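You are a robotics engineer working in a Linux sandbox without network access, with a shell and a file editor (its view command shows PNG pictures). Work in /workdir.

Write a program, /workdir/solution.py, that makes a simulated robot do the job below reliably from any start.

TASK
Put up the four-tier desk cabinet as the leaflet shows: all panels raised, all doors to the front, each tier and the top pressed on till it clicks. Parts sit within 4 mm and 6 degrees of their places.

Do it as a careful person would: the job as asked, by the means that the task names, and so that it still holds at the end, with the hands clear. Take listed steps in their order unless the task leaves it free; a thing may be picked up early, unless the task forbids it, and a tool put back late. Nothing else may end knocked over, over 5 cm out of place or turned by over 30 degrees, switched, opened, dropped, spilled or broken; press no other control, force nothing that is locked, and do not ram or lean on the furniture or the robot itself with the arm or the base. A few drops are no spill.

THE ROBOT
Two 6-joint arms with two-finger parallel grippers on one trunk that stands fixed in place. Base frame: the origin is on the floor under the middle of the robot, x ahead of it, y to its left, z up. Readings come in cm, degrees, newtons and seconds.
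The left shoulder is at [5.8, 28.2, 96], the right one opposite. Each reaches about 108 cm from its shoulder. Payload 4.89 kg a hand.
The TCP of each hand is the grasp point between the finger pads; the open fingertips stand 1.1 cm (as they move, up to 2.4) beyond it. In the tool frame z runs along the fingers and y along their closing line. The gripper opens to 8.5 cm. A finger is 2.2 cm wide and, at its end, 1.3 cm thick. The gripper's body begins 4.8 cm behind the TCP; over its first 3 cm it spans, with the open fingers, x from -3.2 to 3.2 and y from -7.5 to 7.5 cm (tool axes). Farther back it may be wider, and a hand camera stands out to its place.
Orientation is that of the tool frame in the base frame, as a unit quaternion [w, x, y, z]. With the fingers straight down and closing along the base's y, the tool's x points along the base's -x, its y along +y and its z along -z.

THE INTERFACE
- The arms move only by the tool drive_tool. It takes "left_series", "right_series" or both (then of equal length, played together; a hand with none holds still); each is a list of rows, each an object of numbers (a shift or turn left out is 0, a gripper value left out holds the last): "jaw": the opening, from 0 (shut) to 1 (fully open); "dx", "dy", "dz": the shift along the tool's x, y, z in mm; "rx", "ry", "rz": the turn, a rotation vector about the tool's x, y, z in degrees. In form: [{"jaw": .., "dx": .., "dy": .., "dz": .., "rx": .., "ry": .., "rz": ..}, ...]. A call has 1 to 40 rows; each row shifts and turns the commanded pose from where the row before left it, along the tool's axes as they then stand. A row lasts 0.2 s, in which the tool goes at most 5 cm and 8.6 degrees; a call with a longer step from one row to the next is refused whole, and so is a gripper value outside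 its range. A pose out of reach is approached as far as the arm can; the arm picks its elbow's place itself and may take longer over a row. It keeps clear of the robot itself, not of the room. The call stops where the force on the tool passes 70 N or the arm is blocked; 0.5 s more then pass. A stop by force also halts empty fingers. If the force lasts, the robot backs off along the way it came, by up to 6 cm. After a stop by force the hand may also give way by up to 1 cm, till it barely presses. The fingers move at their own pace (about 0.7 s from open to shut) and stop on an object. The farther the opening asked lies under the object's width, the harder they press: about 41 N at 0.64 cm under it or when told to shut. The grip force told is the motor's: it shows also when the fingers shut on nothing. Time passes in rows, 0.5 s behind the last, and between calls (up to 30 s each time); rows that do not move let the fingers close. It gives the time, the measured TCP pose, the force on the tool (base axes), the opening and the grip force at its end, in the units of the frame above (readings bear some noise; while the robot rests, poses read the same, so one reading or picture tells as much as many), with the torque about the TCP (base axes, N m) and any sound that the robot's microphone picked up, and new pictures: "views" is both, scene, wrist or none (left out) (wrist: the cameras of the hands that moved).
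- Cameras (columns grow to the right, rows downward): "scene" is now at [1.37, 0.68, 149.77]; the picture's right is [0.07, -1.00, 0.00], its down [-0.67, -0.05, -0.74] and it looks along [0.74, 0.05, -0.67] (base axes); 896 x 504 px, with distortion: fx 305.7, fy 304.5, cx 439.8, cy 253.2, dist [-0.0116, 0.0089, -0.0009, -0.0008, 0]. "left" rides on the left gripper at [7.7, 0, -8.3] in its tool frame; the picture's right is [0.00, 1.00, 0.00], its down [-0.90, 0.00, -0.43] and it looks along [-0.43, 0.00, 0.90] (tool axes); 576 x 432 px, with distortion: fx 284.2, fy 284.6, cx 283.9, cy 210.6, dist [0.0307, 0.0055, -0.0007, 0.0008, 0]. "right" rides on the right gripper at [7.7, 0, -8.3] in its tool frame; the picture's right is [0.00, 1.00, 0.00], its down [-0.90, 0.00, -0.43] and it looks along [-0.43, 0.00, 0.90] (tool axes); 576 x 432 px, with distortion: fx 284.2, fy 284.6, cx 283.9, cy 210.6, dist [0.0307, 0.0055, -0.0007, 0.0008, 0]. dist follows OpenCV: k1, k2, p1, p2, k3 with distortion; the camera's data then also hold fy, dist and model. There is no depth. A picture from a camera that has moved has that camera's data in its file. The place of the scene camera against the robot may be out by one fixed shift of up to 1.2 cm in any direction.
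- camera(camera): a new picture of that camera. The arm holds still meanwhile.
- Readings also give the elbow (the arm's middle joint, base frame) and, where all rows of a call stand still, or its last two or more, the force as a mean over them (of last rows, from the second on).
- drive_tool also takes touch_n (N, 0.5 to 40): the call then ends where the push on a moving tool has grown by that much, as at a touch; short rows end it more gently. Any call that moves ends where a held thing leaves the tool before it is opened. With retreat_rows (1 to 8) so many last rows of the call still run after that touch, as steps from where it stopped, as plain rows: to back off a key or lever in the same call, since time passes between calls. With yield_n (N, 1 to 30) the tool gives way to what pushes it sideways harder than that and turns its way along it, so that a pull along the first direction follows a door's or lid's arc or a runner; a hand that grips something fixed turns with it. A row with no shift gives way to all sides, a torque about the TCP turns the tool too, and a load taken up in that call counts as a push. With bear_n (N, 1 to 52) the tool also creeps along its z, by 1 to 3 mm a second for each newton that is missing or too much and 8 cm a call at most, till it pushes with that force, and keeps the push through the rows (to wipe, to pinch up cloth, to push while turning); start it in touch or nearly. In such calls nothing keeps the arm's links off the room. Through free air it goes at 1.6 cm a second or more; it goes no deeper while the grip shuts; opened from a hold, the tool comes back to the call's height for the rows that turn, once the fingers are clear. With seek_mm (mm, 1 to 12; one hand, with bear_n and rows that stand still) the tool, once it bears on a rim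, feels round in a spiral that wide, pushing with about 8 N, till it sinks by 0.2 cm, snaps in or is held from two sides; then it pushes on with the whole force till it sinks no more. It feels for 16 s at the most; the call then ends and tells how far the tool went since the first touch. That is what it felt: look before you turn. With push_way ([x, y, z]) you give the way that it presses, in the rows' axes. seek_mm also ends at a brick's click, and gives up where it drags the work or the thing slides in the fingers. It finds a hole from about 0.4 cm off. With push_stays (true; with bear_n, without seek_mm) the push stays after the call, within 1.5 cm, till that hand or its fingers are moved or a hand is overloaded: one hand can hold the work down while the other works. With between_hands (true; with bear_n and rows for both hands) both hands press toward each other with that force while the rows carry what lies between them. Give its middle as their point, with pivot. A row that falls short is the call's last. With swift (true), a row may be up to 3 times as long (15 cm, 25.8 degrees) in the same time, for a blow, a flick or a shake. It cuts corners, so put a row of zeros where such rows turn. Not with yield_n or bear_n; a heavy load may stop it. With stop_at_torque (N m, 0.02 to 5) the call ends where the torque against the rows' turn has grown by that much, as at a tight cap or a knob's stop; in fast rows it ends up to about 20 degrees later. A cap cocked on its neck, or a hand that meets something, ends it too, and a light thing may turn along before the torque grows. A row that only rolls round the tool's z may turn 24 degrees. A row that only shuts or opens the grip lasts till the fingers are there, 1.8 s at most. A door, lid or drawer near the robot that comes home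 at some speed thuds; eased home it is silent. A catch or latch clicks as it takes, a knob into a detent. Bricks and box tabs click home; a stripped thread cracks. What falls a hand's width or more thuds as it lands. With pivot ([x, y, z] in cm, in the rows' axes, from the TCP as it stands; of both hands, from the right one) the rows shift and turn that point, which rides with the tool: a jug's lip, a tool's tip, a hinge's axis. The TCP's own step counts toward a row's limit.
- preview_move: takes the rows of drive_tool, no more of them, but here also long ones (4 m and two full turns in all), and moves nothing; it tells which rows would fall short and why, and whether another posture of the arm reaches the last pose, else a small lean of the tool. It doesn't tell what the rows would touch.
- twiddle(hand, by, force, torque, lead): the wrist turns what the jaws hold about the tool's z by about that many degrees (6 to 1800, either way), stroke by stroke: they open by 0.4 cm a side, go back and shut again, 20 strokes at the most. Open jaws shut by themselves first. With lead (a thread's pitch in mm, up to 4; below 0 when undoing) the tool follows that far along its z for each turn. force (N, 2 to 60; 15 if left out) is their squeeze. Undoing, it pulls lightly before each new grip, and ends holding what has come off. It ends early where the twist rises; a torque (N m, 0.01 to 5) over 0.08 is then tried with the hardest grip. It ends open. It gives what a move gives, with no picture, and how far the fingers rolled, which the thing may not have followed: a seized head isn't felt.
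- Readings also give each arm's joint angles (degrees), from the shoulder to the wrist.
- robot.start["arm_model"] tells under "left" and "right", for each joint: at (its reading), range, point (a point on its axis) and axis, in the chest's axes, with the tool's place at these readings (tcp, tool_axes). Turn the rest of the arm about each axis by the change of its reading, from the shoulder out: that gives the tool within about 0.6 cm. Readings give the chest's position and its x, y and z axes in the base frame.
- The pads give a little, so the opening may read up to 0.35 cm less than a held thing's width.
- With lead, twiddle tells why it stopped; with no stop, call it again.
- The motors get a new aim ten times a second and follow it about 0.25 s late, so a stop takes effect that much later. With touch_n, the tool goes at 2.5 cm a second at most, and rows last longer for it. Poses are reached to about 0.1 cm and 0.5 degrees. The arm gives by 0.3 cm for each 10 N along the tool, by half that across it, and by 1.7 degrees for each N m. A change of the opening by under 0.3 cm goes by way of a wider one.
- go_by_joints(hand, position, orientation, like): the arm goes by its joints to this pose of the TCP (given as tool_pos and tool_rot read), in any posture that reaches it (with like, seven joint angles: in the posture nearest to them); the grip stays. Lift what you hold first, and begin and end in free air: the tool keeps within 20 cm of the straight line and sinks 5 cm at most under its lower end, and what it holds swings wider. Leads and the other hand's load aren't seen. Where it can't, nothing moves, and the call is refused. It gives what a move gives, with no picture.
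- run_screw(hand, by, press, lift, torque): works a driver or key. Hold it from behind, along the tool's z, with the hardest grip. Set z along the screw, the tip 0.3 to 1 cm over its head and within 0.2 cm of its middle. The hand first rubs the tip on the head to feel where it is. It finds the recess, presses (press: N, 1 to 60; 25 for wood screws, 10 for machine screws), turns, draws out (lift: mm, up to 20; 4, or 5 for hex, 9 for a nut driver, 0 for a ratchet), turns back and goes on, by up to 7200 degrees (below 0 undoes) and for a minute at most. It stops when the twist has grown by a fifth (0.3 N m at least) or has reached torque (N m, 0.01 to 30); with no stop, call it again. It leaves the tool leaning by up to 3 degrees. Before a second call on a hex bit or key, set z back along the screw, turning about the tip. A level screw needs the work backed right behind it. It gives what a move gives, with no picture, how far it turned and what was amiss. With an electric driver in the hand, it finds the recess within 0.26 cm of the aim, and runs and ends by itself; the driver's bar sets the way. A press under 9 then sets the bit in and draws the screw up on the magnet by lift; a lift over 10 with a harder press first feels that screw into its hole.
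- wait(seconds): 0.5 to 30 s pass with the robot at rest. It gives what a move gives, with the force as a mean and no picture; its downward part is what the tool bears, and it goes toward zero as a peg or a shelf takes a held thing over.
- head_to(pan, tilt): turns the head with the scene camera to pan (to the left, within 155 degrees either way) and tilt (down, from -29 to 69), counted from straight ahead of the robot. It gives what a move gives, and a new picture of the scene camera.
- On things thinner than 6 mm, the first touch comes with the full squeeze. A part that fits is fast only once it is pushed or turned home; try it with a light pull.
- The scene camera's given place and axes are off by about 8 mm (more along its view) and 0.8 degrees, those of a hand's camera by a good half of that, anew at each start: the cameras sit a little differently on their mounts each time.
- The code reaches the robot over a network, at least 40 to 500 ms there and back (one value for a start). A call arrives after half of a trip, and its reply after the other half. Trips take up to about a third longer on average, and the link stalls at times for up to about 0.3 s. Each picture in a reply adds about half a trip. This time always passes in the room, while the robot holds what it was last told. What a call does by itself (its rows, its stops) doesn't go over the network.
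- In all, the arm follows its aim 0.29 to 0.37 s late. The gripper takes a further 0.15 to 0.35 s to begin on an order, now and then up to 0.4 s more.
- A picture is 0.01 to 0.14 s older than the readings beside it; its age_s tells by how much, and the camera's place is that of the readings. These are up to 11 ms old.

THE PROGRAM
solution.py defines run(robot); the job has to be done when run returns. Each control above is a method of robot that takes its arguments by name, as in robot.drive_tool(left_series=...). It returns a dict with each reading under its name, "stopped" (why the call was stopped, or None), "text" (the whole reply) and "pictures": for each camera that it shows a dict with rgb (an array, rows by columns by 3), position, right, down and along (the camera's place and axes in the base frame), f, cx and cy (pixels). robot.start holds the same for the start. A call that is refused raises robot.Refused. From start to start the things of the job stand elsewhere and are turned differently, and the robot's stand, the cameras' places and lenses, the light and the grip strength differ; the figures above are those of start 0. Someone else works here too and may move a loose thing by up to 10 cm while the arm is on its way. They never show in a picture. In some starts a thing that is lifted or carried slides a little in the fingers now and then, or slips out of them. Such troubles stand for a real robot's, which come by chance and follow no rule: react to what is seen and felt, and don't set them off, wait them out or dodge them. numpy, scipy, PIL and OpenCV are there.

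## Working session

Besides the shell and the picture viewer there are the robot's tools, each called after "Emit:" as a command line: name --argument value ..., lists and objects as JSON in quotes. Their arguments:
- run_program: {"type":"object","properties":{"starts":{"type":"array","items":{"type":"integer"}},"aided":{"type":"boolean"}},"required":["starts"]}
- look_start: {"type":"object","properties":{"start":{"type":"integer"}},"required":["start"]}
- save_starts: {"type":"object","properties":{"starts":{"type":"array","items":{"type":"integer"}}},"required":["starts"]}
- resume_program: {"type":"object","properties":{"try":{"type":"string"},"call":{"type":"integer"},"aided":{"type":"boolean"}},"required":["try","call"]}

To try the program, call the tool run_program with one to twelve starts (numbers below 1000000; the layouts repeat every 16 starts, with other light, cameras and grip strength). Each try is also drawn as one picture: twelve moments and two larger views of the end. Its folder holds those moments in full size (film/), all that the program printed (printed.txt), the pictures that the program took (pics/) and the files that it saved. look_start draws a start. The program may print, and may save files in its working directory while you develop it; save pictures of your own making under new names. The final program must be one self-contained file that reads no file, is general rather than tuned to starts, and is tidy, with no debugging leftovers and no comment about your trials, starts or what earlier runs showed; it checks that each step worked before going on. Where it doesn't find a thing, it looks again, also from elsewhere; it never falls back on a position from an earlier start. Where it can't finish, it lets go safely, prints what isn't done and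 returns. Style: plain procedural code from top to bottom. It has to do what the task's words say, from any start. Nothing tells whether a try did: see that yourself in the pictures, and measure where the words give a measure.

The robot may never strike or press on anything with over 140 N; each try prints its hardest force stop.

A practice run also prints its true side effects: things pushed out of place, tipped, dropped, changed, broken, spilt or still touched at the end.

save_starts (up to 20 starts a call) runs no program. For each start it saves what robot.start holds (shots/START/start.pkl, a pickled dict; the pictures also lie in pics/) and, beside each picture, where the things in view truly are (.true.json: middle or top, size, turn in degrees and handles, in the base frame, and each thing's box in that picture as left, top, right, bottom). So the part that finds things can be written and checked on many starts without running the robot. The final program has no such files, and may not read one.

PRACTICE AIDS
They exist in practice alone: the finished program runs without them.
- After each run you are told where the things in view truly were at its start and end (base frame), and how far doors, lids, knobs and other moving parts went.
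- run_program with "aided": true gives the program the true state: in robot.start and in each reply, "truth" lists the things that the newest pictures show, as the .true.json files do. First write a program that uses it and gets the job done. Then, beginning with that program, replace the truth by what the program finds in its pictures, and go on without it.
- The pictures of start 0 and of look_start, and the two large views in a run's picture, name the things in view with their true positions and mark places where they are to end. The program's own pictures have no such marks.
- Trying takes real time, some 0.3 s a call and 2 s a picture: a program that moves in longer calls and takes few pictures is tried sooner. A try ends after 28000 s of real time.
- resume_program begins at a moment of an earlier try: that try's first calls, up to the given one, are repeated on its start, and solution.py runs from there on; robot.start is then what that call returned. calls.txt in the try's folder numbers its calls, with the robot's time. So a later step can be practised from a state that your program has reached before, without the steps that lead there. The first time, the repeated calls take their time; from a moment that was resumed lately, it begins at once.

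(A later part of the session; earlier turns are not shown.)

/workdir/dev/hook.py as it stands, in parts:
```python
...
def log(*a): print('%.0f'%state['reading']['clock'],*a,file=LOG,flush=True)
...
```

```bash
cd /workdir; python dev/summ.py 024
```

```text
    225 SEE #85 white [ 70.03 -22.13  73.98  -0.09] 0.79 UU?f err [-0.17 -0.   -0.02 -0.09] [90, 90, 90, 0, 0, 0]
024_start16 {'survey': 1, 'SEE': 36, 'raise_panel': 17, 'slide': 4, 'take': 24, 'put_on': 4, 'seat': 4, 'press_home': 3} min share 0.73 max err [0.17 0.12 0.02 0.22] Fmax 9 ['908 END 4 73']
    630 SEE #281 pink [96.21 23.08 74.    3.22] 0.69 ffff err [ 0.21 -0.12  0.    0.17] [0, 0, 0, 0, 0, 0]
024_start19 {'survey': 1, 'SEE': 36, 'raise_panel': 16, 'slide': 5, 'take': 25, 'put_on': 4, 'seat': 4, 'press_home': 3} min share 0.69 max err [0.21 0.12 0.   0.51] Fmax 11 ['857 END 4 74']
    392    #183 l 7  [69.61 30.56 91.91] F [0.2, 0.7, -0.3] op 0.33 heard: thud
    394 HELD #184 blue 0.27 [0.25 0.12 0.49] [ 0.15 -2.06 -0.13] expected [73.16 21.16 85.69 -0.28] true [72.6, 21.3, 75.6] -91.0 1
    394  -> bring_over False
    394 set_down left blue [ -3.55   9.45   6.27 180.  ] [ 75.24 -10.2   81.59   0.07]
    394    #185 l 2  [69.64 30.49 91.32] F [-0.3, 0.5, 0.2] op 0.01 stopped in row 2 (left hand): the held thing left the tool; the commanded pose is now the measured one
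    586 HELD #286 green 0.77 [-0.13  0.01 -0.23] [-0.29  1.99 -0.  ] expected [ 70.14 -39.13  93.18  -0.51] true [70.0, -39.0, 94.2] -90.0 2
    586  -> bring_over False
    586 set_down right green [ -3.62  -9.45   6.28 180.  ] [75.1  -9.93 89.19 -0.37]
    619 HELD #307 green 0.78 [-0.18 -0.01 -0.3 ] [-0.23  2.49  0.  ] expected [ 70.25 -39.1   93.14  -0.38] true [70.0, -39.0, 94.1] -90.0 2
    619  -> bring_over False
    619 set_down right green [ -3.49  -9.45   6.32 180.  ] [75.1  -9.9  89.19 -0.33]
    876    #438 r 29  [ 75.3  -39.07  97.52] F [0.7, 0.0, -2.4] op 0.0 stopped in row 27 (right hand): the held thing left the tool; the commanded pose is now the measured one
    882  -> bring_over False
    882 set_down right top [-0.    0.05  3.52 90.  ] [ 75.09  -9.86 104.39  -0.07]
024_start23 {'survey': 1, 'SEE': 55, 'raise_panel': 16, 'slide': 5, 'take': 29, 'put_on': 8, 'seat': 4, 'press_home': 3} min share 0.71 max err [0.08 0.11 0.01 0.49] Fmax 22 ['927 END 4 73']
    200 SEE #84 white [ 75.36 -21.74  74.    -0.78] 0.84 UU?f err [-0.1  -0.    0.    0.13] [90, 90, 90, 0, 0, 0]
    592 SEE #281 pink [96.57 17.93 74.    0.76] 0.74 ffff err [ 0.24 -0.07  0.   -0.16] [0, 0, 0, 0, 0, 0]
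    783    #375 r 18  [ 85.01 -32.07  80.09] F [-0.6, -0.7, 0.3] op 0.01 stopped in row 8 (right hand): the held thing left the tool; the commanded pose is now the measured one
    785  -> bring_over False
    785 set_down right top [ 0.   -1.49  3.74 90.  ] [ 76.63  -3.96 104.4    0.62]
    816 HELD #391 top 0.51 [-0.04 -0.02  0.06] [-0.15 -0.06  0.23] expected [ 76.8  -32.65 108.35  -0.43] true [76.8, -32.7, 109.8] -90.0 0
024_start24 {'survey': 1, 'SEE': 41, 'raise_panel': 17, 'slide': 5, 'take': 26, 'put_on': 5, 'seat': 4, 'press_home': 2} min share 0.68 max err [0.24 0.1  0.   0.37] Fmax 3 ['833 END 4 74']
024_start26 {'survey': 1, 'SEE': 36, 'raise_panel': 16, 'slide': 5, 'take': 25, 'put_on': 4, 'seat': 4, 'press_home': 3} min share 0.76 max err [0.15 0.08 0.01 0.44] Fmax 8 ['902 END 4 73']
    60  -> calibrate False
    800    #367 l 11  [ 72.71  31.82 101.53] F [1.4, 1.1, -2.7] op 0.0 stopped in row 11 (left hand): the held thing left the tool; the commanded pose is now the measured one
    803  -> bring_over False
    803 set_down left pink [ -3.59   9.45   6.4  180.  ] [76.15 -6.53 96.79  0.5 ]
024_start27 {'survey': 2, 'SEE': 42, 'raise_panel': 16, 'slide': 5, 'take': 26, 'put_on': 5, 'seat': 4, 'press_home': 3} min share 0.74 max err [0.13 0.13 0.01 0.61] Fmax 8 ['902 END 4 73']
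```

```bash
cd /workdir; for r in runs/01[6789]_* runs/021_* runs/024_*; do python - $r <<'E'
import sys,re
L=open(sys.argv[1]+'/log.txt').read().split('\n')
for i,l in enumerate(L):
    if ' put_on ' in l and '->' not in l:
        j=i+1
        while j<len(L) and not re.search(r' (seat|set_down|note_fall|SEE|END) ',L[j]): j+=1
        seg=L[i:j+1]
        if not ' seat ' in seg[-1]:
            print(sys.argv[1],l[:30])
            for s in seg[1:-1]:
                if '   #' in s or 'HELD' in s: print('     ',s[:150])
E
done; sed -n '/^390/,/^400/p' runs/024_start23/log.txt | cut -c1-170 | head -20
```

```text
runs/016_start7 415 put_on left blue [ -3.52  
      415 HELD #175 blue 0.76 [-0.19  0.13  0.12] [ 0.19  0.06 -0.01] expected [70.37 24.39 73.9   0.55] true [70.1, 24.5, 75.2] -89.0 0
      415    #176 l 10  [69.74 29.37 92.1 ] F [-0.4, 0.4, -1.8] op 0.44
      419 HELD #177 blue 0.26 [ 0.22 -0.21 -0.69] [-0.86 -0.1  -0.37] expected [73.05 20.09 84.63  0.04] true [72.4, 20.8, 82.3] -88.0 6
runs/016_start7 870 put_on right top [ 0.    0
      870 HELD #370 top 0.65 [-0.   -0.02  0.02] [ 0.17 -0.52 -0.08] expected [ 92.51 -32.52  73.93  87.02] true [92.4, -32.5, 75.4] -3.0 0
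      870    #371 r 34  [ 75.18 -38.93 110.95] F [-0.3, -0.3, -0.7] op 0.01 heard: thud
runs/016_start7 899 put_on right top [ 0.    0
      899 HELD #381 top 0.63 [-0.03 -0.14 -0.01] [ 0.11 -0.31 -0.31] expected [ 75.42 -38.79  73.93   0.16] true [75.4, -38.7, 75.4] -90.0 0
      899    #382 r 17  [ 74.78 -38.74 110.56] F [-0.1, -0.9, -0.1] op 0.0 heard: thud stopped in row 17 (right hand): the held thing left the tool; the com
runs/016_start7 926 put_on right top [ 0.    0
      926 HELD #392 top 0.67 [0.   0.03 0.08] [ 0.1  -0.15 -0.02] expected [ 74.91 -38.45  73.85  -0.32] true [74.9, -38.6, 75.4] -90.0 0
      926    #393 r 17  [ 74.93 -38.66 111.06] F [-0.1, -1.1, -0.1] op 0.01 heard: thud
runs/017_start7 592 put_on right green [ -3.52
      592 HELD #250 green 0.67 [ 0.08 -0.1  -0.01] [-0.38 -0.01 -0.41] expected [ 69.99 -46.02  74.01  -0.21] true [69.9, -46.0, 75.2] -90.0 0
      592    #251 r 9  [ 66.05 -48.82  99.71] F [-0.2, 0.6, -2.6] op 0.39
      596 HELD #252 green 0.66 [ 0.    0.   -0.02] [-0.01 -0.02  0.01] expected [ 69.8  -39.49  93.24  -0.65] true [69.7, -39.5, 94.4] -90.0 0
      596    #253 r 9  [ 71.72 -19.67  99.71] F [0.7, 0.4, -2.1] op 0.39
      599 HELD #254 green 0.74 [-0.17  0.   -0.3 ] [-0.16  2.5   0.09] expected [ 75.47 -10.34  93.24  -0.65] true [75.2, -10.3, 94.1] -90.0 3
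runs/018_start5 789 put_on right top [ -0.44  
      789 HELD #355 top 0.61 [ 0.23 -0.02  0.01] [0.33 0.38 0.04] expected [ 99.72 -16.87  73.98  -0.76] true [99.7, -16.9, 75.4] -91.0 0
      789    #356 r 20  [ 77.58 -28.89 111.11] F [-0.5, 0.1, -1.6] op 7.98
      794 HELD #357 top 0.39 [-0.02  0.02 -0.04] [-0.31  2.5  -0.07] expected [ 78.18 -28.9  108.23  -0.14] true [78.0, -28.9, 109.6] -90.0 1
runs/021_start11 697 put_on left pink [ -3.52  
      697 HELD #341 pink 0.73 [ 0.07 -0.05 -0.01] [0.19 0.1  0.2 ] expected [71.2  29.16 74.02 -0.01] true [71.1, 29.2, 75.2] -90.0 0
      697    #342 l 11  [ 73.11  32.26 107.29] F [-0.7, 0.6, -1.9] op 0.41
      700 HELD #343 pink 0.75 [0.03 0.02 0.01] [ 0.08 -0.17  0.1 ] expected [ 76.74  22.77 100.87   0.22] true [76.6, 22.9, 102.1] -90.0 0
      700    #344 l 10  [ 72.78   3.35 107.31] F [0.5, 0.4, -2.0] op 0.41
      703    #345 l 1  [ 72.78   3.35 107.31] F [-0.7, -0.2, 0.1] op 0.82
      705    #346 l 3  [ 72.78   3.35 107.31] F [1.1, 0.6, 0.5] op 0.82
      706    #347 l 1  [ 72.78   3.35 107.3 ] F [-0.7, 0.3, 0.3] op 0.25
      708 HELD #348 pink 0.29 [ 0.26 -0.02 -0.02] [ 0.13  0.15 -0.3 ] expected [ 76.57  -6.12 100.96   0.98] true [76.4, -6.0, 98.1] -90.0 0
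runs/021_start11 748 put_on right top [ 0.    0
      748 HELD #368 top 0.70 [-0.01  0.12 -0.03] [-0.19  0.1  -0.32] expected [ 91.35 -29.72  74.     1.94] true [91.3, -29.7, 75.4] -88.0 0
      748    #369 r 17  [ 76.29 -35.26  81.5 ] F [0.3, -0.5, -0.7] op 0.0 stopped in row 10 (right hand): the held thing left the tool; the commanded pose i
runs/021_start11 777 put_on right top [ 0.    0
      777 HELD #383 top 0.69 [-0.02  0.09 -0.03] [-0.17  0.25  0.05] expected [ 85.09 -32.07  74.     1.14] true [85.1, -32.0, 75.4] -89.0 0
      777    #384 r 14  [ 76.18 -34.81 106.99] F [-0.3, -0.1, -0.9] op 1.4
      781    #385 r 1  [ 76.18 -34.8  106.99] F [0.0, 0.2, 0.9] op 1.73 heard: thud
      783    #386 r 3  [ 76.18 -34.8  106.99] F [0.0, 0.5, 0.6] op 1.73
      784    #387 r 1  [ 76.18 -34.8  106.99] F [0.5, -0.8, 0.2] op 0.0
runs/021_start11 810 put_on right top [ 0.    0
      810 HELD #401 top 0.68 [ 0.    0.   -0.03] [-0.17 -0.    0.2 ] expected [ 76.2 -34.8  74.   -0. ] true [76.2, -34.7, 75.4] -90.0 0
      810    #402 r 13  [ 76.08 -34.8  112.01] F [-0.6, -0.1, -0.7] op 1.38
      814 HELD #403 top 0.69 [-0.01 -0.04 -0.54] [-0.24  0.03 -0.17] expected [ 76.09 -34.77 108.44   0.2 ] true [76.1, -34.7, 109.3] -90.0 0
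runs/021_start11 846 put_on right top [ 0.    0
      846 HELD #419 top 0.70 [-0.01  0.12 -0.03] [-0.2   0.27  0.17] expected [ 75.95 -34.7   74.    -0.16] true [75.9, -34.7, 75.4] -90.0 0
      846    #420 r 13  [ 76.36 -34.93  97.25] F [1.3, -0.7, -2.4] op 0.03 stopped in row 11 (right hand): the held thing left the tool; the commanded pose 
runs/024_start23 392 put_on left blue [ -3.52  
      392 HELD #182 blue 0.88 [0.06 0.08 0.04] [-0.18  0.02  0.07] expected [70.57 24.75 73.94 -0.42] true [70.5, 24.8, 75.2] -91.0 0
      392    #183 l 7  [69.61 30.56 91.91] F [0.2, 0.7, -0.3] op 0.33 heard: thud
      394 HELD #184 blue 0.27 [0.25 0.12 0.49] [ 0.15 -2.06 -0.13] expected [73.16 21.16 85.69 -0.28] true [72.6, 21.3, 75.6] -91.0 1
runs/024_start23 583 put_on right green [ -3.52
      583 HELD #284 green 0.78 [ 0.07 -0.13  0.01] [-0.12  0.02 -0.39] expected [ 70.3  -46.3   73.97   0.21] true [70.3, -46.3, 75.2] -90.0 0
      583    #285 r 9  [ 66.44 -48.44  99.48] F [0.0, 0.0, -2.4] op 0.42
      586 HELD #286 green 0.77 [-0.13  0.01 -0.23] [-0.29  1.99 -0.  ] expected [ 70.14 -39.13  93.18  -0.51] true [70.0, -39.0, 94.2] -90.0 2
runs/024_start23 616 put_on right green [ -3.52
      616 HELD #305 green 0.77 [ 0.06 -0.12  0.04] [-0.13 -0.03 -0.34] expected [ 70.06 -39.09  73.96   0.33] true [70.0, -39.1, 75.2] -90.0 0
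      616    #306 r 8  [ 66.69 -48.39  99.47] F [-0.1, -0.3, -2.5] op 0.42
      619 HELD #307 green 0.78 [-0.18 -0.01 -0.3 ] [-0.23  2.49  0.  ] expected [ 70.25 -39.1   93.14  -0.38] true [70.0, -39.0, 94.1] -90.0 2
runs/024_start23 876 put_on right top [ 0.    0
      876 HELD #437 top 0.69 [-0.03  0.13 -0.02] [ 0.07 -0.26  0.24] expected [ 92.34 -32.68  73.99  86.45] true [92.4, -32.7, 75.3] -3.0 0
      876    #438 r 29  [ 75.3  -39.07  97.52] F [0.7, 0.0, -2.4] op 0.0 stopped in row 27 (right hand): the held thing left the tool; the commanded pose is
runs/024_start24 783 put_on right top [ 0.   -1
      783 HELD #374 top 0.97 [ 0.03  0.04 -0.04] [0.01 0.   0.07] expected [ 95.7  -25.35  74.     0.08] true [95.7, -25.4, 75.4] -90.0 0
      783    #375 r 18  [ 85.01 -32.07  80.09] F [-0.6, -0.7, 0.3] op 0.01 stopped in row 8 (right hand): the held thing left the tool; the commanded pose i
runs/024_start27 800 put_on left pink [ -3.52  
      800 HELD #366 pink 0.85 [ 0.06 -0.03 -0.01] [-0.06  0.12  0.08] expected [70.72 28.27 73.98 -0.34] true [70.6, 28.3, 75.2] -90.0 0
      800    #367 l 11  [ 72.71  31.82 101.53] F [1.4, 1.1, -2.7] op 0.0 stopped in row 11 (left hand): the held thing left the tool; the commanded pose is 
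390    #180 l 1  [67.09 34.19 80.27] F [0.2, -0.3, -0.3] op 2.4
390    #181 l 1  [67.09 34.19 80.26] F [0.0, 0.7, 0.6] op 0.37
392  -> take True
392 put_on left blue [ -3.52   9.45   6.32 180.  ] [ 75.24 -10.2   81.59   0.07]
392 bring_over left blue [ -3.55   9.45   6.27 180.  ] [73.09 21.12 73.99  0.  ] [ 75.24 -10.2   81.59   0.07]
392 HELD #182 blue 0.88 [0.06 0.08 0.04] [-0.18  0.02  0.07] expected [70.57 24.75 73.94 -0.42] true [70.5, 24.8, 75.2] -91.0 0
392    #183 l 7  [69.61 30.56 91.91] F [0.2, 0.7, -0.3] op 0.33 heard: thud
394 HELD #184 blue 0.27 [0.25 0.12 0.49] [ 0.15 -2.06 -0.13] expected [73.16 21.16 85.69 -0.28] true [72.6, 21.3, 75.6] -91.0 1
394  -> bring_over False
394 set_down left blue [ -3.55   9.45   6.27 180.  ] [ 75.24 -10.2   81.59   0.07]
394    #185 l 2  [69.64 30.49 91.32] F [-0.3, 0.5, 0.2] op 0.01 stopped in row 2 (left hand): the held thing left the tool; the commanded pose is now the measured one
395    #186 l 1  [69.7  30.58 91.36] F [-0.1, 0.4, -0.1] op 2.0
397    #187 l 2  [69.66 30.53 98.4 ] F [-0.2, 0.2, -0.1] op 2.0
398    #188 l 5  [ 64.22  21.   106.42] F [-0.2, -1.0, 0.3] op 8.51
400 SEE #189 blue [72.6  21.4  73.99 -1.59] 0.93 UUUU err [-0.07  0.   -0.01 -0.06] [90, 90, 90, 90, 0, 0]
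```

Emit:
run_program --starts '[17,18,20,21,22,25,28,29,30,31]' --aided true

```text
start 17: the program ran to its end; ended at 912 s after 406 calls; force stops 0; side effects: none; picture: runs/025_start17/film.png
truly, at the start (base frame, cm): white desk tier middle [80.3, 2.2, 75.2], turned -90.0 degrees; blue desk tier middle [75.9, 24.0, 75.2], turned -91.0 degrees; green desk tier middle [76.3, -21.0, 75.2], turned -93.0 degrees; pink desk tier middle [96.7, 24.9, 75.2], turned -91.0 degrees; desk cabinet top middle [94.4, -25.9, 75.3], turned -88.0 degrees; blue desk tier door frame middle [71.7, 24.0, 75.2], turned to -0.0 degrees (shut 0.0, open 90.0); blue desk tier left door middle [72.2, 28.1, 75.3], turned to -0.0 degrees (shut 0.0, open 95.0); blue desk tier right door middle [72.1, 20.0, 75.3], turned to -0.0 degrees (shut 0.0, open 95.0); blue desk tier left side panel middle [76.0, 30.2, 75.8], turned to -0.0 degrees (shut 0.0, open 90.0); blue desk tier right side panel middle [75.7, 17.7, 75.8], turned to -0.0 degrees (shut 0.0, open 90.0); green desk tier door frame middle [72.2, -20.7, 75.2], turned to -0.0 degrees (shut 0.0, open 90.0); green desk tier left door middle [72.8, -16.7, 75.3], turned to -0.0 degrees (shut 0.0, open 95.0); green desk tier right door middle [72.4, -24.8, 75.3], turned to -0.0 degrees (shut 0.0, open 95.0); green desk tier left side panel middle [76.6, -14.7, 75.8], turned to -0.0 degrees (shut 0.0, open 90.0); blue desk tier back panel middle [79.7, 23.9, 75.2], turned to -0.0 degrees (shut 0.0, open 90.0); green desk tier right side panel middle [75.9, -27.2, 75.8], turned to -0.0 degrees (shut 0.0, open 90.0)
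truly, at the end (base frame, cm): white desk tier middle [78.5, 2.3, 75.2], turned -90.0 degrees; blue desk tier middle [78.5, 2.3, 82.8], turned -90.0 degrees; green desk tier middle [78.5, 2.3, 90.4], turned -90.0 degrees; pink desk tier middle [78.5, 2.3, 98.0], turned -90.0 degrees; desk cabinet top middle [78.5, 2.3, 105.7], turned -89.0 degrees; pink desk tier left side panel middle [78.5, 11.7, 101.7], turned to 90.0 degrees (shut 0.0, open 90.0)
truly, parts that move: blue desk tier door frame turns from 0 (shut) to 90 (open) degrees: -0 at the start, -0 to 90 on the way, 90 at the end; blue desk tier left door turns from 0 (shut) to 95 (open) degrees: -0 at the start, -0 to -0 on the way, 0 at the end; blue desk tier right door turns from 0 (shut) to 95 (open) degrees: -0 at the start, -0 to -0 on the way, 0 at the end; blue desk tier left side panel turns from 0 (shut) to 90 (open) degrees: -0 at the start, -0 to 90 on the way, 90 at the end; blue desk tier right side panel turns from 0 (shut) to 90 (open) degrees: -0 at the start, -0 to 90 on the way, 90 at the end; green desk tier door frame turns from 0 (shut) to 90 (open) degrees: -0 at the start, -0 to 90 on the way, 90 at the end; green desk tier left door turns from 0 (shut) to 95 (open) degrees: -0 at the start, -0 to -0 on the way, -0 at the end; green desk tier right door turns from 0 (shut) to 95 (open) degrees: -0 at the start, -0 to -0 on the way, -0 at the end
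The cabinet is up.

start 18: the program ran to its end; ended at 859 s after 394 calls; force stops 0; side effects: none; picture: runs/025_start18/film.png
truly, at the start (base frame, cm): white desk tier middle [80.6, 3.8, 75.2], turned -94.0 degrees; blue desk tier middle [77.0, 28.5, 75.2], turned -98.0 degrees; green desk tier middle [77.8, -18.5, 75.2], turned -90.0 degrees; pink desk tier middle [100.5, 23.6, 75.2], turned -97.0 degrees; desk cabinet top middle [98.4, -21.1, 75.3], turned -7.0 degrees; blue desk tier door frame middle [72.9, 29.1, 75.2], turned to -0.0 degrees (shut 0.0, open 90.0); blue desk tier right door middle [72.7, 25.0, 75.3], turned to -0.0 degrees (shut 0.0, open 95.0); blue desk tier left door middle [73.9, 33.0, 75.3], turned to -0.0 degrees (shut 0.0, open 95.0); green desk tier right door middle [74.1, -22.5, 75.3], turned to -0.0 degrees (shut 0.0, open 95.0); green desk tier door frame middle [73.7, -18.5, 75.2], turned to -0.0 degrees (shut 0.0, open 90.0); blue desk tier right side panel middle [76.1, 22.3, 75.8], turned to -0.0 degrees (shut 0.0, open 90.0); green desk tier right side panel middle [77.8, -24.7, 75.8], turned to -0.0 degrees (shut 0.0, open 90.0); green desk tier left door middle [74.1, -14.5, 75.3], turned to -0.0 degrees (shut 0.0, open 95.0); blue desk tier left side panel middle [77.9, 34.7, 75.8], turned to -0.0 degrees (shut 0.0, open 90.0); green desk tier left side panel middle [77.8, -12.3, 75.8], turned to -0.0 degrees (shut 0.0, open 90.0); blue desk tier back panel middle [80.8, 27.9, 75.2], turned to -0.0 degrees (shut 0.0, open 90.0)
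truly, at the end (base frame, cm): white desk tier middle [78.2, 3.9, 75.2], turned -90.0 degrees; blue desk tier middle [78.2, 3.9, 82.8], turned -90.0 degrees; green desk tier middle [78.2, 3.9, 90.4], turned -90.0 degrees; pink desk tier middle [78.2, 3.9, 98.0], turned -90.0 degrees; desk cabinet top middle [78.2, 3.9, 105.7], turned 90.0 degrees; pink desk tier left side panel middle [78.2, 13.4, 101.7], turned to 90.0 degrees (shut 0.0, open 90.0); pink desk tier left door middle [70.9, 7.9, 101.5], turned to 0.0 degrees (shut 0.0, open 95.0); green desk tier left side panel middle [78.2, 13.4, 94.1], turned to 90.0 degrees (shut 0.0, open 90.0)
truly, parts that move: blue desk tier door frame turns from 0 (shut) to 90 (open) degrees: -0 at the start, -0 to 90 on the way, 90 at the end; blue desk tier right door turns from 0 (shut) to 95 (open) degrees: -0 at the start, -0 to -0 on the way, 0 at the end; blue desk tier left door turns from 0 (shut) to 95 (open) degrees: -0 at the start, -0 to -0 on the way, 0 at the end; green desk tier right door turns from 0 (shut) to 95 (open) degrees: -0 at the start, -0 to -0 on the way, 0 at the end; green desk tier door frame turns from 0 (shut) to 90 (open) degrees: -0 at the start, -0 to 90 on the way, 90 at the end; blue desk tier right side panel turns from 0 (shut) to 90 (open) degrees: -0 at the start, -0 to 90 on the way, 90 at the end; green desk tier right side panel turns from 0 (shut) to 90 (open) degrees: -0 at the start, -0 to 90 on the way, 90 at the end; green desk tier left door turns from 0 (shut) to 95 (open) degrees: -0 at the start, -0 to -0 on the way, 0 at the end
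The cabinet is up.

start 20: the program ran to its end; ended at 814 s after 381 calls; force stops 0; side effects: none; picture: runs/025_start20/film.png
truly, at the start (base frame, cm): white desk tier middle [74.4, -5.9, 75.2], turned -88.0 degrees; blue desk tier middle [71.0, 18.3, 75.2], turned -89.0 degrees; green desk tier middle [72.5, -29.9, 75.2], turned -88.0 degrees; pink desk tier middle [94.6, 13.5, 75.2], turned -85.0 degrees; desk cabinet top middle [95.9, -30.9, 75.3], turned -100.0 degrees; green desk tier door frame middle [68.4, -30.1, 75.2], turned to -0.0 degrees (shut 0.0, open 90.0); green desk tier right door middle [68.9, -34.1, 75.3], turned to -0.0 degrees (shut 0.0, open 95.0); green desk tier left door middle [68.7, -26.0, 75.3], turned to -0.0 degrees (shut 0.0, open 95.0); green desk tier right side panel middle [72.7, -36.2, 75.8], turned to -0.0 degrees (shut 0.0, open 90.0); green desk tier left side panel middle [72.3, -23.7, 75.8], turned to -0.0 degrees (shut 0.0, open 90.0); green desk tier back panel middle [76.3, -29.8, 75.2], turned to -0.0 degrees (shut 0.0, open 90.0); white desk tier right side panel middle [74.6, -12.2, 75.8], turned to -0.0 degrees (shut 0.0, open 90.0); blue desk tier right door middle [67.3, 14.2, 75.3], turned to -0.0 degrees (shut 0.0, open 95.0); blue desk tier door frame middle [66.9, 18.2, 75.2], turned to -0.0 degrees (shut 0.0, open 90.0); white desk tier right door middle [70.8, -10.1, 75.3], turned to -0.0 degrees (shut 0.0, open 95.0); blue desk tier left door middle [67.2, 22.3, 75.3], turned to -0.0 degrees (shut 0.0, open 95.0)
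truly, at the end (base frame, cm): white desk tier middle [73.3, -5.9, 75.2], turned -90.0 degrees; blue desk tier middle [73.3, -5.9, 82.8], turned -90.0 degrees; green desk tier middle [73.3, -5.9, 90.4], turned -90.0 degrees; pink desk tier middle [73.3, -5.9, 98.0], turned -90.0 degrees; desk cabinet top middle [73.3, -5.9, 105.7], turned -90.0 degrees; pink desk tier right side panel middle [73.3, -15.4, 101.7], turned to 90.0 degrees (shut 0.0, open 90.0); pink desk tier right door middle [66.0, -9.9, 101.5], turned to 0.0 degrees (shut 0.0, open 95.0); green desk tier right side panel middle [73.3, -15.4, 94.1], turned to 90.0 degrees (shut 0.0, open 90.0); green desk tier right door middle [66.0, -9.9, 93.9], turned to 0.0 degrees (shut 0.0, open 95.0); pink desk tier door frame middle [66.1, -5.9, 101.1], turned to 90.0 degrees (shut 0.0, open 90.0); blue desk tier right side panel middle [73.3, -15.4, 86.5], turned to 90.0 degrees (shut 0.0, open 90.0)
truly, parts that move: green desk tier door frame turns from 0 (shut) to 90 (open) degrees: -0 at the start, -0 to 90 on the way, 90 at the end; green desk tier right door turns from 0 (shut) to 95 (open) degrees: -0 at the start, -0 to -0 on the way, 0 at the end; green desk tier left door turns from 0 (shut) to 95 (open) degrees: -0 at the start, -0 to -0 on the way, 0 at the end; green desk tier right side panel turns from 0 (shut) to 90 (open) degrees: -0 at the start, -0 to 90 on the way, 90 at the end; green desk tier left side panel turns from 0 (shut) to 90 (open) degrees: -0 at the start, -0 to 90 on the way, 90 at the end; green desk tier back panel turns from 0 (shut) to 90 (open) degrees: -0 at the start, -0 to 90 on the way, 90 at the end; white desk tier right side panel turns from 0 (shut) to 90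 (open) degrees: -0 at the start, -0 to 90 on the way, 90 at the end; blue desk tier right door turns from 0 (shut) to 95 (open) degrees: -0 at the start, -0 to -0 on the way, 0 at the end
The cabinet is up.

start 21: the program ran to its end; ended at 856 s after 385 calls; force stops 0; side effects: none; picture: runs/025_start21/film.png
truly, at the start (base frame, cm): white desk tier middle [78.1, 0.2, 75.2], turned -84.0 degrees; blue desk tier middle [77.9, 23.9, 75.2], turned -85.0 degrees; green desk tier middle [77.2, -24.8, 75.2], turned -87.0 degrees; pink desk tier middle [100.3, 21.5, 75.2], turned -85.0 degrees; desk cabinet top middle [99.7, -17.0, 75.3], turned -91.0 degrees; green desk tier left door middle [73.3, -21.0, 75.3], turned to -0.0 degrees (shut 0.0, open 95.0); green desk tier door frame middle [73.1, -25.0, 75.2], turned to -0.0 degrees (shut 0.0, open 90.0); blue desk tier door frame middle [73.8, 23.5, 75.2], turned to -0.0 degrees (shut 0.0, open 90.0); blue desk tier left door middle [73.9, 27.6, 75.3], turned to -0.0 degrees (shut 0.0, open 95.0); blue desk tier right door middle [74.6, 19.5, 75.3], turned to -0.0 degrees (shut 0.0, open 95.0); green desk tier left side panel middle [76.9, -18.6, 75.8], turned to -0.0 degrees (shut 0.0, open 90.0); green desk tier right door middle [73.7, -29.0, 75.3], turned to -0.0 degrees (shut 0.0, open 95.0); blue desk tier left side panel middle [77.4, 30.1, 75.8], turned to -0.0 degrees (shut 0.0, open 90.0); blue desk tier right side panel middle [78.5, 17.7, 75.8], turned to -0.0 degrees (shut 0.0, open 90.0); green desk tier right side panel middle [77.5, -31.1, 75.8], turned to -0.0 degrees (shut 0.0, open 90.0); green desk tier back panel middle [81.0, -24.7, 75.2], turned to -0.0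 degrees (shut 0.0, open 90.0)
truly, at the end (base frame, cm): white desk tier middle [78.0, 0.6, 75.2], turned -90.0 degrees; blue desk tier middle [78.0, 0.6, 82.8], turned -90.0 degrees; green desk tier middle [78.0, 0.6, 90.4], turned -89.0 degrees; pink desk tier middle [78.0, 0.6, 98.0], turned -89.0 degrees; desk cabinet top middle [78.0, 0.6, 105.7], turned -89.0 degrees
truly, parts that move: green desk tier left door turns from 0 (shut) to 95 (open) degrees: -0 at the start, -0 to 0.1 on the way, 0 at the end; green desk tier door frame turns from 0 (shut) to 90 (open) degrees: -0 at the start, -0 to 90 on the way, 90 at the end; blue desk tier door frame turns from 0 (shut) to 90 (open) degrees: -0 at the start, -0 to 90 on the way, 90 at the end; blue desk tier left door turns from 0 (shut) to 95 (open) degrees: -0 at the start, -0 to -0 on the way, 0 at the end; blue desk tier right door turns from 0 (shut) to 95 (open) degrees: -0 at the start, -0 to -0 on the way, 0 at the end; green desk tier left side panel turns from 0 (shut) to 90 (open) degrees: -0 at the start, -0 to 90 on the way, 90 at the end; green desk tier right door turns from 0 (shut) to 95 (open) degrees: -0 at the start, -0 to -0 on the way, 0 at the end; blue desk tier left side panel turns from 0 (shut) to 90 (open) degrees: -0 at the start, -0 to 90 on the way, 90 at the end
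The cabinet is up.

start 22: the program ran to its end; ended at 912 s after 425 calls; force stops 0; side effects: none; picture: runs/025_start22/film.png
truly, at the start (base frame, cm): white desk tier middle [76.4, 0.8, 75.2], turned -86.0 degrees; blue desk tier middle [72.6, 25.3, 75.2], turned -83.0 degrees; green desk tier middle [72.7, -22.8, 75.2], turned -83.0 degrees; pink desk tier middle [91.4, 24.1, 75.2], turned -92.0 degrees; desk cabinet top middle [92.1, -22.1, 75.3], turned -86.0 degrees; blue desk tier left side panel middle [71.9, 31.5, 75.8], turned to -0.0 degrees (shut 0.0, open 90.0); blue desk tier left door middle [68.4, 28.8, 75.3], turned to -0.0 degrees (shut 0.0, open 95.0); green desk tier left door middle [68.6, -19.2, 75.3], turned to -0.0 degrees (shut 0.0, open 95.0); blue desk tier door frame middle [68.5, 24.8, 75.2], turned to -0.0 degrees (shut 0.0, open 90.0); green desk tier door frame middle [68.6, -23.3, 75.2], turned to -0.0 degrees (shut 0.0, open 90.0); blue desk tier right door middle [69.4, 20.8, 75.3], turned to -0.0 degrees (shut 0.0, open 95.0); green desk tier left side panel middle [72.0, -16.6, 75.8], turned to -0.0 degrees (shut 0.0, open 90.0); blue desk tier back panel middle [76.4, 25.7, 75.2], turned to -0.0 degrees (shut 0.0, open 90.0); green desk tier right door middle [69.5, -27.2, 75.3], turned to -0.0 degrees (shut 0.0, open 95.0); blue desk tier right side panel middle [73.3, 19.1, 75.8], turned to -0.0 degrees (shut 0.0, open 90.0); green desk tier right side panel middle [73.5, -29.0, 75.8], turned to -0.0 degrees (shut 0.0, open 90.0)
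truly, at the end (base frame, cm): white desk tier middle [74.0, 0.7, 75.2], turned -90.0 degrees; blue desk tier middle [74.0, 0.7, 82.8], turned -90.0 degrees; green desk tier middle [74.0, 0.7, 90.4], turned -90.0 degrees; pink desk tier middle [74.0, 0.7, 98.0], turned -90.0 degrees; desk cabinet top middle [74.0, 0.7, 105.7], turned -90.0 degrees; pink desk tier left side panel middle [74.0, 10.1, 101.7], turned to 90.0 degrees (shut 0.0, open 90.0); pink desk tier right side panel middle [74.1, -8.8, 101.7], turned to 90.0 degrees (shut 0.0, open 90.0); pink desk tier left door middle [66.8, 4.7, 101.5], turned to 0.0 degrees (shut 0.0, open 95.0); green desk tier left side panel middle [74.0, 10.1, 94.1], turned to 90.0 degrees (shut 0.0, open 90.0)
truly, parts that move: blue desk tier left side panel turns from 0 (shut) to 90 (open) degrees: -0 at the start, -0 to 90 on the way, 90 at the end; blue desk tier left door turns from 0 (shut) to 95 (open) degrees: -0 at the start, -0 to -0 on the way, 0 at the end; green desk tier left door turns from 0 (shut) to 95 (open) degrees: -0 at the start, -0 to -0 on the way, 0 at the end; blue desk tier door frame turns from 0 (shut) to 90 (open) degrees: -0 at the start, -0 to 90 on the way, 90 at the end; green desk tier door frame turns from 0 (shut) to 90 (open) degrees: -0 at the start, -0 to 90 on the way, 90 at the end; blue desk tier right door turns from 0 (shut) to 95 (open) degrees: -0 at the start, -0 to -0 on the way, 0 at the end; green desk tier left side panel turns from 0 (shut) to 90 (open) degrees: -0 at the start, -0 to 90 on the way, 90 at the end; blue desk tier back panel turns from 0 (shut) to 90 (open) degrees: -0 at the start, -0 to 90 on the way, 90 at the end
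The cabinet is up.

start 25: the program ran to its end; ended at 941 s after 415 calls; force stops 0; side effects: none; picture: runs/025_start25/film.png
truly, at the start (base frame, cm): white desk tier middle [78.3, 0.4, 75.2], turned -71.0 degrees; blue desk tier middle [72.8, 24.3, 75.2], turned -89.0 degrees; green desk tier middle [73.8, -23.4, 75.2], turned -90.0 degrees; pink desk tier middle [92.5, 25.6, 75.2], turned -100.0 degrees; desk cabinet top middle [91.2, -26.5, 75.3], turned -91.0 degrees; blue desk tier left door middle [69.0, 28.3, 75.3], turned to -0.0 degrees (shut 0.0, open 95.0); blue desk tier left side panel middle [72.7, 30.6, 75.8], turned to -0.0 degrees (shut 0.0, open 90.0); blue desk tier door frame middle [68.7, 24.3, 75.2], turned to -0.0 degrees (shut 0.0, open 90.0); blue desk tier right door middle [69.1, 20.2, 75.3], turned to -0.0 degrees (shut 0.0, open 95.0); blue desk tier back panel middle [76.6, 24.4, 75.2], turned to -0.0 degrees (shut 0.0, open 90.0); blue desk tier right side panel middle [72.9, 18.1, 75.8], turned to -0.0 degrees (shut 0.0, open 90.0); green desk tier door frame middle [69.7, -23.4, 75.2], turned to -0.0 degrees (shut 0.0, open 90.0); green desk tier right door middle [70.0, -27.4, 75.3], turned to -0.0 degrees (shut 0.0, open 95.0); green desk tier left door middle [70.1, -19.4, 75.3], turned to -0.0 degrees (shut 0.0, open 95.0); green desk tier right side panel middle [73.7, -29.7, 75.8], turned to -0.0 degrees (shut 0.0, open 90.0); green desk tier left side panel middle [73.8, -17.2, 75.8], turned to -0.0 degrees (shut 0.0, open 90.0)
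truly, at the end (base frame, cm): white desk tier middle [76.0, 0.1, 75.2], turned -90.0 degrees; blue desk tier middle [76.0, 0.1, 82.8], turned -89.0 degrees; green desk tier middle [76.0, 0.1, 90.4], turned -89.0 degrees; pink desk tier middle [76.0, 0.1, 98.0], turned -89.0 degrees; desk cabinet top middle [76.0, 0.1, 105.7], turned -89.0 degrees; pink desk tier left side panel middle [75.8, 9.5, 101.7], turned to 90.0 degrees (shut 0.0, open 90.0); pink desk tier right side panel middle [76.1, -9.4, 101.7], turned to 90.0 degrees (shut 0.0, open 90.0)
truly, parts that move: blue desk tier left door turns from 0 (shut) to 95 (open) degrees: -0 at the start, -0 to -0 on the way, 0 at the end; blue desk tier left side panel turns from 0 (shut) to 90 (open) degrees: -0 at the start, -0 to 90 on the way, 90 at the end; blue desk tier door frame turns from 0 (shut) to 90 (open) degrees: -0 at the start, -0 to 90 on the way, 90 at the end; blue desk tier right door turns from 0 (shut) to 95 (open) degrees: -0 at the start, -0 to -0 on the way, 0 at the end; blue desk tier back panel turns from 0 (shut) to 90 (open) degrees: -0 at the start, -0 to 90 on the way, 90 at the end; blue desk tier right side panel turns from 0 (shut) to 90 (open) degrees: -0 at the start, -0 to 90 on the way, 90 at the end; green desk tier door frame turns from 0 (shut) to 90 (open) degrees: -0 at the start, -0 to 90 on the way, 90 at the end; green desk tier right door turns from 0 (shut) to 95 (open) degrees: -0 at the start, -0 to -0 on the way, 0 at the end
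The cabinet is up.

start 28: the program ran to its end; ended at 785 s after 382 calls; force stops 0; side effects: none; picture: runs/025_start28/film.png
truly, at the start (base frame, cm): white desk tier middle [76.0, -10.5, 75.2], turned -91.0 degrees; blue desk tier middle [73.5, 12.8, 75.2], turned -86.0 degrees; green desk tier middle [72.6, -33.5, 75.2], turned -93.0 degrees; pink desk tier middle [93.4, 19.1, 75.2], turned -76.0 degrees; desk cabinet top middle [92.8, -36.2, 75.3], turned -104.0 degrees; blue desk tier left side panel middle [73.1, 19.0, 75.8], turned to -0.0 degrees (shut 0.0, open 90.0); blue desk tier left door middle [69.6, 16.5, 75.3], turned to -0.0 degrees (shut 0.0, open 95.0); blue desk tier door frame middle [69.4, 12.5, 75.2], turned to -0.0 degrees (shut 0.0, open 90.0); blue desk tier back panel middle [77.3, 13.0, 75.2], turned to -0.0 degrees (shut 0.0, open 90.0); blue desk tier right door middle [70.1, 8.5, 75.3], turned to -0.0 degrees (shut 0.0, open 95.0); blue desk tier right side panel middle [73.9, 6.5, 75.8], turned to -0.0 degrees (shut 0.0, open 90.0); green desk tier door frame middle [68.4, -33.3, 75.2], turned to -0.0 degrees (shut 0.0, open 90.0); green desk tier left door middle [69.1, -29.3, 75.3], turned to -0.0 degrees (shut 0.0, open 95.0); pink desk tier left door middle [88.8, 22.2, 75.3], turned to -0.0 degrees (shut 0.0, open 95.0); green desk tier right door middle [68.7, -37.4, 75.3], turned to -0.0 degrees (shut 0.0, open 95.0); pink desk tier door frame middle [89.4, 18.2, 75.2], turned to -0.0 degrees (shut 0.0, open 90.0)
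truly, at the end (base frame, cm): white desk tier middle [73.3, -10.1, 75.2], turned -90.0 degrees; blue desk tier middle [73.3, -10.1, 82.8], turned -90.0 degrees; green desk tier middle [73.3, -10.1, 90.4], turned -90.0 degrees; pink desk tier middle [73.3, -10.1, 98.0], turned -90.0 degrees; desk cabinet top middle [73.3, -10.1, 105.7], turned -90.0 degrees; pink desk tier right side panel middle [73.3, -19.5, 101.7], turned to 90.0 degrees (shut 0.0, open 90.0); pink desk tier right door middle [66.0, -14.1, 101.5], turned to 0.0 degrees (shut 0.0, open 95.0); green desk tier right side panel middle [73.3, -19.5, 94.1], turned to 90.0 degrees (shut 0.0, open 90.0); green desk tier right door middle [66.0, -14.1, 93.9], turned to 0.0 degrees (shut 0.0, open 95.0); pink desk tier door frame middle [66.0, -10.1, 101.1], turned to 90.0 degrees (shut 0.0, open 90.0); blue desk tier right side panel middle [73.3, -19.5, 86.5], turned to 90.0 degrees (shut 0.0, open 90.0); green desk tier door frame middle [66.0, -10.1, 93.5], turned to 90.0 degrees (shut 0.0, open 90.0); blue desk tier right door middle [66.0, -14.1, 86.3], turned to 0.0 degrees (shut 0.0, open 95.0); pink desk tier left door middle [66.0, -6.1, 101.5], turned to 0.0 degrees (shut 0.0, open 95.0)
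truly, parts that move: blue desk tier left side panel turns from 0 (shut) to 90 (open) degrees: -0 at the start, -0 to 90 on the way, 90 at the end; blue desk tier left door turns from 0 (shut) to 95 (open) degrees: -0 at the start, -0 to -0 on the way, 0 at the end; blue desk tier door frame turns from 0 (shut) to 90 (open) degrees: -0 at the start, -0 to 90 on the way, 90 at the end; blue desk tier back panel turns from 0 (shut) to 90 (open) degrees: -0 at the start, -0 to 90 on the way, 90 at the end; blue desk tier right door turns from 0 (shut) to 95 (open) degrees: -0 at the start, -0 to -0 on the way, 0 at the end; blue desk tier right side panel turns from 0 (shut) to 90 (open) degrees: -0 at the start, -0 to 90 on the way, 90 at the end; green desk tier door frame turns from 0 (shut) to 90 (open) degrees: -0 at the start, -0 to 90 on the way, 90 at the end; green desk tier left door turns from 0 (shut) to 95 (open) degrees: -0 at the start, -0 to 0.1 on the way, 0 at the end
The cabinet is up.

start 29: the program ran to its end; ended at 790 s after 387 calls; force stops 0; side effects: none; picture: runs/025_start29/film.png
truly, at the start (base frame, cm): white desk tier middle [78.0, 0.4, 75.2], turned -105.0 degrees; blue desk tier middle [71.3, 25.4, 75.2], turned -90.0 degrees; green desk tier middle [72.0, -23.7, 75.2], turned -95.0 degrees; pink desk tier middle [92.7, 27.4, 75.2], turned -111.0 degrees; desk cabinet top middle [92.2, -25.2, 75.3], turned -77.0 degrees; blue desk tier door frame middle [67.2, 25.4, 75.2], turned to -0.0 degrees (shut 0.0, open 90.0); blue desk tier left door middle [67.6, 29.5, 75.3], turned to -0.0 degrees (shut 0.0, open 95.0); blue desk tier right door middle [67.6, 21.4, 75.3], turned to -0.0 degrees (shut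 0.0, open 95.0); blue desk tier left side panel middle [71.3, 31.7, 75.8], turned to -0.0 degrees (shut 0.0, open 90.0); blue desk tier right side panel middle [71.3, 19.2, 75.8], turned to -0.0 degrees (shut 0.0, open 90.0); green desk tier right door middle [68.0, -27.4, 75.3], turned to -0.0 degrees (shut 0.0, open 95.0); green desk tier door frame middle [67.9, -23.4, 75.2], turned to -0.0 degrees (shut 0.0, open 90.0); blue desk tier back panel middle [75.1, 25.4, 75.2], turned to -0.0 degrees (shut 0.0, open 90.0); green desk tier left door middle [68.6, -19.4, 75.3], turned to -0.0 degrees (shut 0.0, open 95.0); green desk tier right side panel middle [71.5, -29.9, 75.8], turned to -0.0 degrees (shut 0.0, open 90.0); green desk tier left side panel middle [72.5, -17.5, 75.8], turned to -0.0 degrees (shut 0.0, open 90.0)
truly, at the end (base frame, cm): white desk tier middle [75.2, 0.5, 75.2], turned -90.0 degrees; blue desk tier middle [75.2, 0.5, 82.8], turned -90.0 degrees; green desk tier middle [75.2, 0.5, 90.4], turned -90.0 degrees; pink desk tier middle [75.2, 0.5, 98.0], turned -90.0 degrees; desk cabinet top middle [75.2, 0.5, 105.7], turned -90.0 degrees; pink desk tier left side panel middle [75.3, 10.0, 101.7], turned to 90.0 degrees (shut 0.0, open 90.0); pink desk tier right side panel middle [75.1, -8.9, 101.7], turned to 90.0 degrees (shut 0.0, open 90.0)
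truly, parts that move: blue desk tier door frame turns from 0 (shut) to 90 (open) degrees: -0 at the start, -0 to 90 on the way, 90 at the end; blue desk tier left door turns from 0 (shut) to 95 (open) degrees: -0 at the start, -0 to -0 on the way, 0 at the end; blue desk tier right door turns from 0 (shut) to 95 (open) degrees: -0 at the start, -0 to -0 on the way, 0 at the end; blue desk tier left side panel turns from 0 (shut) to 90 (open) degrees: -0 at the start, -0 to 90 on the way, 90 at the end; blue desk tier right side panel turns from 0 (shut) to 90 (open) degrees: -0 at the start, -0 to 90 on the way, 90 at the end; green desk tier right door turns from 0 (shut) to 95 (open) degrees: -0 at the start, -0 to -0 on the way, 0 at the end; green desk tier door frame turns from 0 (shut) to 90 (open) degrees: -0 at the start, -0 to 90 on the way, 90 at the end; blue desk tier back panel turns from 0 (shut) to 90 (open) degrees: -0 at the start, -0 to 90 on the way, 90 at the end
The cabinet is up.

start 30: the program ran to its end; ended at 893 s after 405 calls; force stops 0; side effects: none; picture: runs/025_start30/film.png
truly, at the start (base frame, cm): white desk tier middle [78.4, 6.8, 75.2], turned -93.0 degrees; blue desk tier middle [76.2, 30.0, 75.2], turned -91.0 degrees; green desk tier middle [77.1, -17.1, 75.2], turned -84.0 degrees; pink desk tier middle [98.7, 23.2, 75.2], turned -95.0 degrees; desk cabinet top middle [98.1, -20.8, 75.3], turned -89.0 degrees; blue desk tier left door middle [72.6, 34.1, 75.3], turned to -0.0 degrees (shut 0.0, open 95.0); blue desk tier door frame middle [72.1, 30.1, 75.2], turned to -0.0 degrees (shut 0.0, open 90.0); blue desk tier left side panel middle [76.4, 36.2, 75.8], turned to -0.0 degrees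 (shut 0.0, open 90.0); blue desk tier right door middle [72.4, 26.1, 75.3], turned to -0.0 degrees (shut 0.0, open 95.0); blue desk tier right side panel middle [76.1, 23.8, 75.8], turned to -0.0 degrees (shut 0.0, open 90.0); blue desk tier back panel middle [80.0, 29.9, 75.2], turned to -0.0 degrees (shut 0.0, open 90.0); green desk tier door frame middle [73.0, -17.5, 75.2], turned to -0.0 degrees (shut 0.0, open 90.0); green desk tier right door middle [73.9, -21.5, 75.3], turned to -0.0 degrees (shut 0.0, open 95.0); white desk tier left side panel middle [78.7, 13.0, 75.8], turned to -0.0 degrees (shut 0.0, open 90.0); green desk tier left door middle [73.0, -13.5, 75.3], turned to -0.0 degrees (shut 0.0, open 95.0); white desk tier left door middle [74.9, 11.0, 75.3], turned to -0.0 degrees (shut 0.0, open 95.0)
truly, at the end (base frame, cm): white desk tier middle [77.5, 6.8, 75.2], turned -90.0 degrees; blue desk tier middle [77.5, 6.8, 82.8], turned -90.0 degrees; green desk tier middle [77.5, 6.8, 90.4], turned -90.0 degrees; pink desk tier middle [77.5, 6.8, 98.0], turned -90.0 degrees; desk cabinet top middle [77.5, 6.8, 105.7], turned -90.0 degrees; pink desk tier left side panel middle [77.5, 16.2, 101.7], turned to 90.0 degrees (shut 0.0, open 90.0); pink desk tier left door middle [70.2, 10.8, 101.5], turned to 0.0 degrees (shut 0.0, open 95.0); green desk tier left side panel middle [77.5, 16.2, 94.1], turned to 90.0 degrees (shut 0.0, open 90.0); green desk tier left door middle [70.2, 10.8, 93.9], turned to 0.0 degrees (shut 0.0, open 95.0); pink desk tier door frame middle [70.3, 6.8, 101.1], turned to 90.0 degrees (shut 0.0, open 90.0)
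truly, parts that move: blue desk tier left door turns from 0 (shut) to 95 (open) degrees: -0 at the start, -0 to -0 on the way, 0 at the end; blue desk tier door frame turns from 0 (shut) to 90 (open) degrees: -0 at the start, -0 to 90 on the way, 90 at the end; blue desk tier left side panel turns from 0 (shut) to 90 (open) degrees: -0 at the start, -0 to 90 on the way, 90 at the end; blue desk tier right door turns from 0 (shut) to 95 (open) degrees: -0 at the start, -0 to -0 on the way, 0 at the end; blue desk tier right side panel turns from 0 (shut) to 90 (open) degrees: -0 at the start, -0 to 90 on the way, 90 at the end; blue desk tier back panel turns from 0 (shut) to 90 (open) degrees: -0 at the start, -0 to 90 on the way, 90 at the end; green desk tier door frame turns from 0 (shut) to 90 (open) degrees: -0 at the start, -0 to 90 on the way, 90 at the end; green desk tier right door turns from 0 (shut) to 95 (open) degrees: -0 at the start, -0 to -0 on the way, 0 at the end
The cabinet is up.

start 31: the program ran to its end; ended at 699 s after 301 calls; force stops 0; side effects: none; picture: runs/025_start31/film.png
truly, at the start (base frame, cm): white desk tier middle [77.1, -1.1, 75.2], turned -86.0 degrees; blue desk tier middle [73.1, 23.8, 75.2], turned -85.0 degrees; green desk tier middle [70.9, -24.9, 75.2], turned -89.0 degrees; pink desk tier middle [92.6, 25.4, 75.2], turned -88.0 degrees; desk cabinet top middle [91.0, -28.2, 75.3], turned -102.0 degrees; green desk tier right side panel middle [71.0, -31.1, 75.8], turned to -0.0 degrees (shut 0.0, open 90.0); green desk tier right door middle [67.3, -29.0, 75.3], turned to -0.0 degrees (shut 0.0, open 95.0); green desk tier door frame middle [66.8, -24.9, 75.2], turned to -0.0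 degrees (shut 0.0, open 90.0); green desk tier back panel middle [74.8, -24.8, 75.2], turned to -0.0 degrees (shut 0.0, open 90.0); green desk tier left door middle [67.2, -20.9, 75.3], turned to -0.0 degrees (shut 0.0, open 95.0); blue desk tier left door middle [69.1, 27.5, 75.3], turned to -0.0 degrees (shut 0.0, open 95.0); green desk tier left side panel middle [70.8, -18.6, 75.8], turned to -0.0 degrees (shut 0.0, open 90.0); blue desk tier left side panel middle [72.6, 30.1, 75.8], turned to -0.0 degrees (shut 0.0, open 90.0); blue desk tier door frame middle [69.0, 23.5, 75.2], turned to -0.0 degrees (shut 0.0, open 90.0); blue desk tier right door middle [69.8, 19.5, 75.3], turned to -0.0 degrees (shut 0.0, open 95.0); blue desk tier back panel middle [76.9, 24.2, 75.2], turned to -0.0 degrees (shut 0.0, open 90.0)
truly, at the end (base frame, cm): white desk tier middle [76.6, 47.7, 75.2], turned -96.0 degrees; blue desk tier middle [76.6, 47.7, 82.8], turned -96.0 degrees; green desk tier middle [70.9, 21.7, 75.2], turned -94.0 degrees; pink desk tier middle [92.6, 25.4, 75.2], turned -88.0 degrees; desk cabinet top middle [91.0, -28.2, 75.3], turned -102.0 degrees; blue desk tier right door middle [68.9, 44.5, 86.3], turned to 0.0 degrees (shut 0.0, open 95.0); blue desk tier door frame middle [69.4, 48.5, 85.9], turned to 90.0 degrees (shut 0.0, open 90.0); blue desk tier left door middle [69.8, 52.5, 86.3], turned to 0.0 degrees (shut 0.0, open 95.0); blue desk tier right side panel middle [75.6, 38.3, 86.5], turned to 90.0 degrees (shut 0.0, open 90.0); white desk tier right door middle [68.9, 44.6, 78.7], turned to 0.0 degrees (shut 0.0, open 95.0); white desk tier door frame middle [69.4, 48.5, 78.3], turned to 90.0 degrees (shut 0.0, open 90.0); white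 desk tier left door middle [69.8, 52.6, 78.7], turned to 0.0 degrees (shut 0.0, open 95.0); blue desk tier left side panel middle [77.6, 57.1, 86.5], turned to 89.9 degrees (shut 0.0, open 90.0); green desk tier left door middle [63.9, 26.2, 78.7], turned to 0.0 degrees (shut 0.0, open 95.0); green desk tier left side panel middle [71.5, 31.1, 78.9], turned to 90.0 degrees (shut 0.0, open 90.0); white desk tier right side panel middle [75.5, 38.3, 78.9], turned to 90.0 degrees (shut 0.0, open 90.0)
truly, parts that move: green desk tier right side panel turns from 0 (shut) to 90 (open) degrees: -0 at the start, -0 to 90 on the way, 90 at the end; green desk tier right door turns from 0 (shut) to 95 (open) degrees: -0 at the start, -0 to -0 on the way, 0 at the end; green desk tier door frame turns from 0 (shut) to 90 (open) degrees: -0 at the start, -0 to 90 on the way, 90 at the end; green desk tier back panel turns from 0 (shut) to 90 (open) degrees: -0 at the start, -0 to 90 on the way, 90 at the end; green desk tier left door turns from 0 (shut) to 95 (open) degrees: -0 at the start, -0 to -0 on the way, 0 at the end; blue desk tier left door turns from 0 (shut) to 95 (open) degrees: -0 at the start, -0 to -0 on the way, 0 at the end; green desk tier left side panel turns from 0 (shut) to 90 (open) degrees: -0 at the start, -0 to 90 on the way, 90 at the end; blue desk tier left side panel turns from 0 (shut) to 90 (open) degrees: -0 at the start, -0 to 90 on the way, 89.9 at the end
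Not finished: the blue part was not found. Not yet on: green, pink, top.
```

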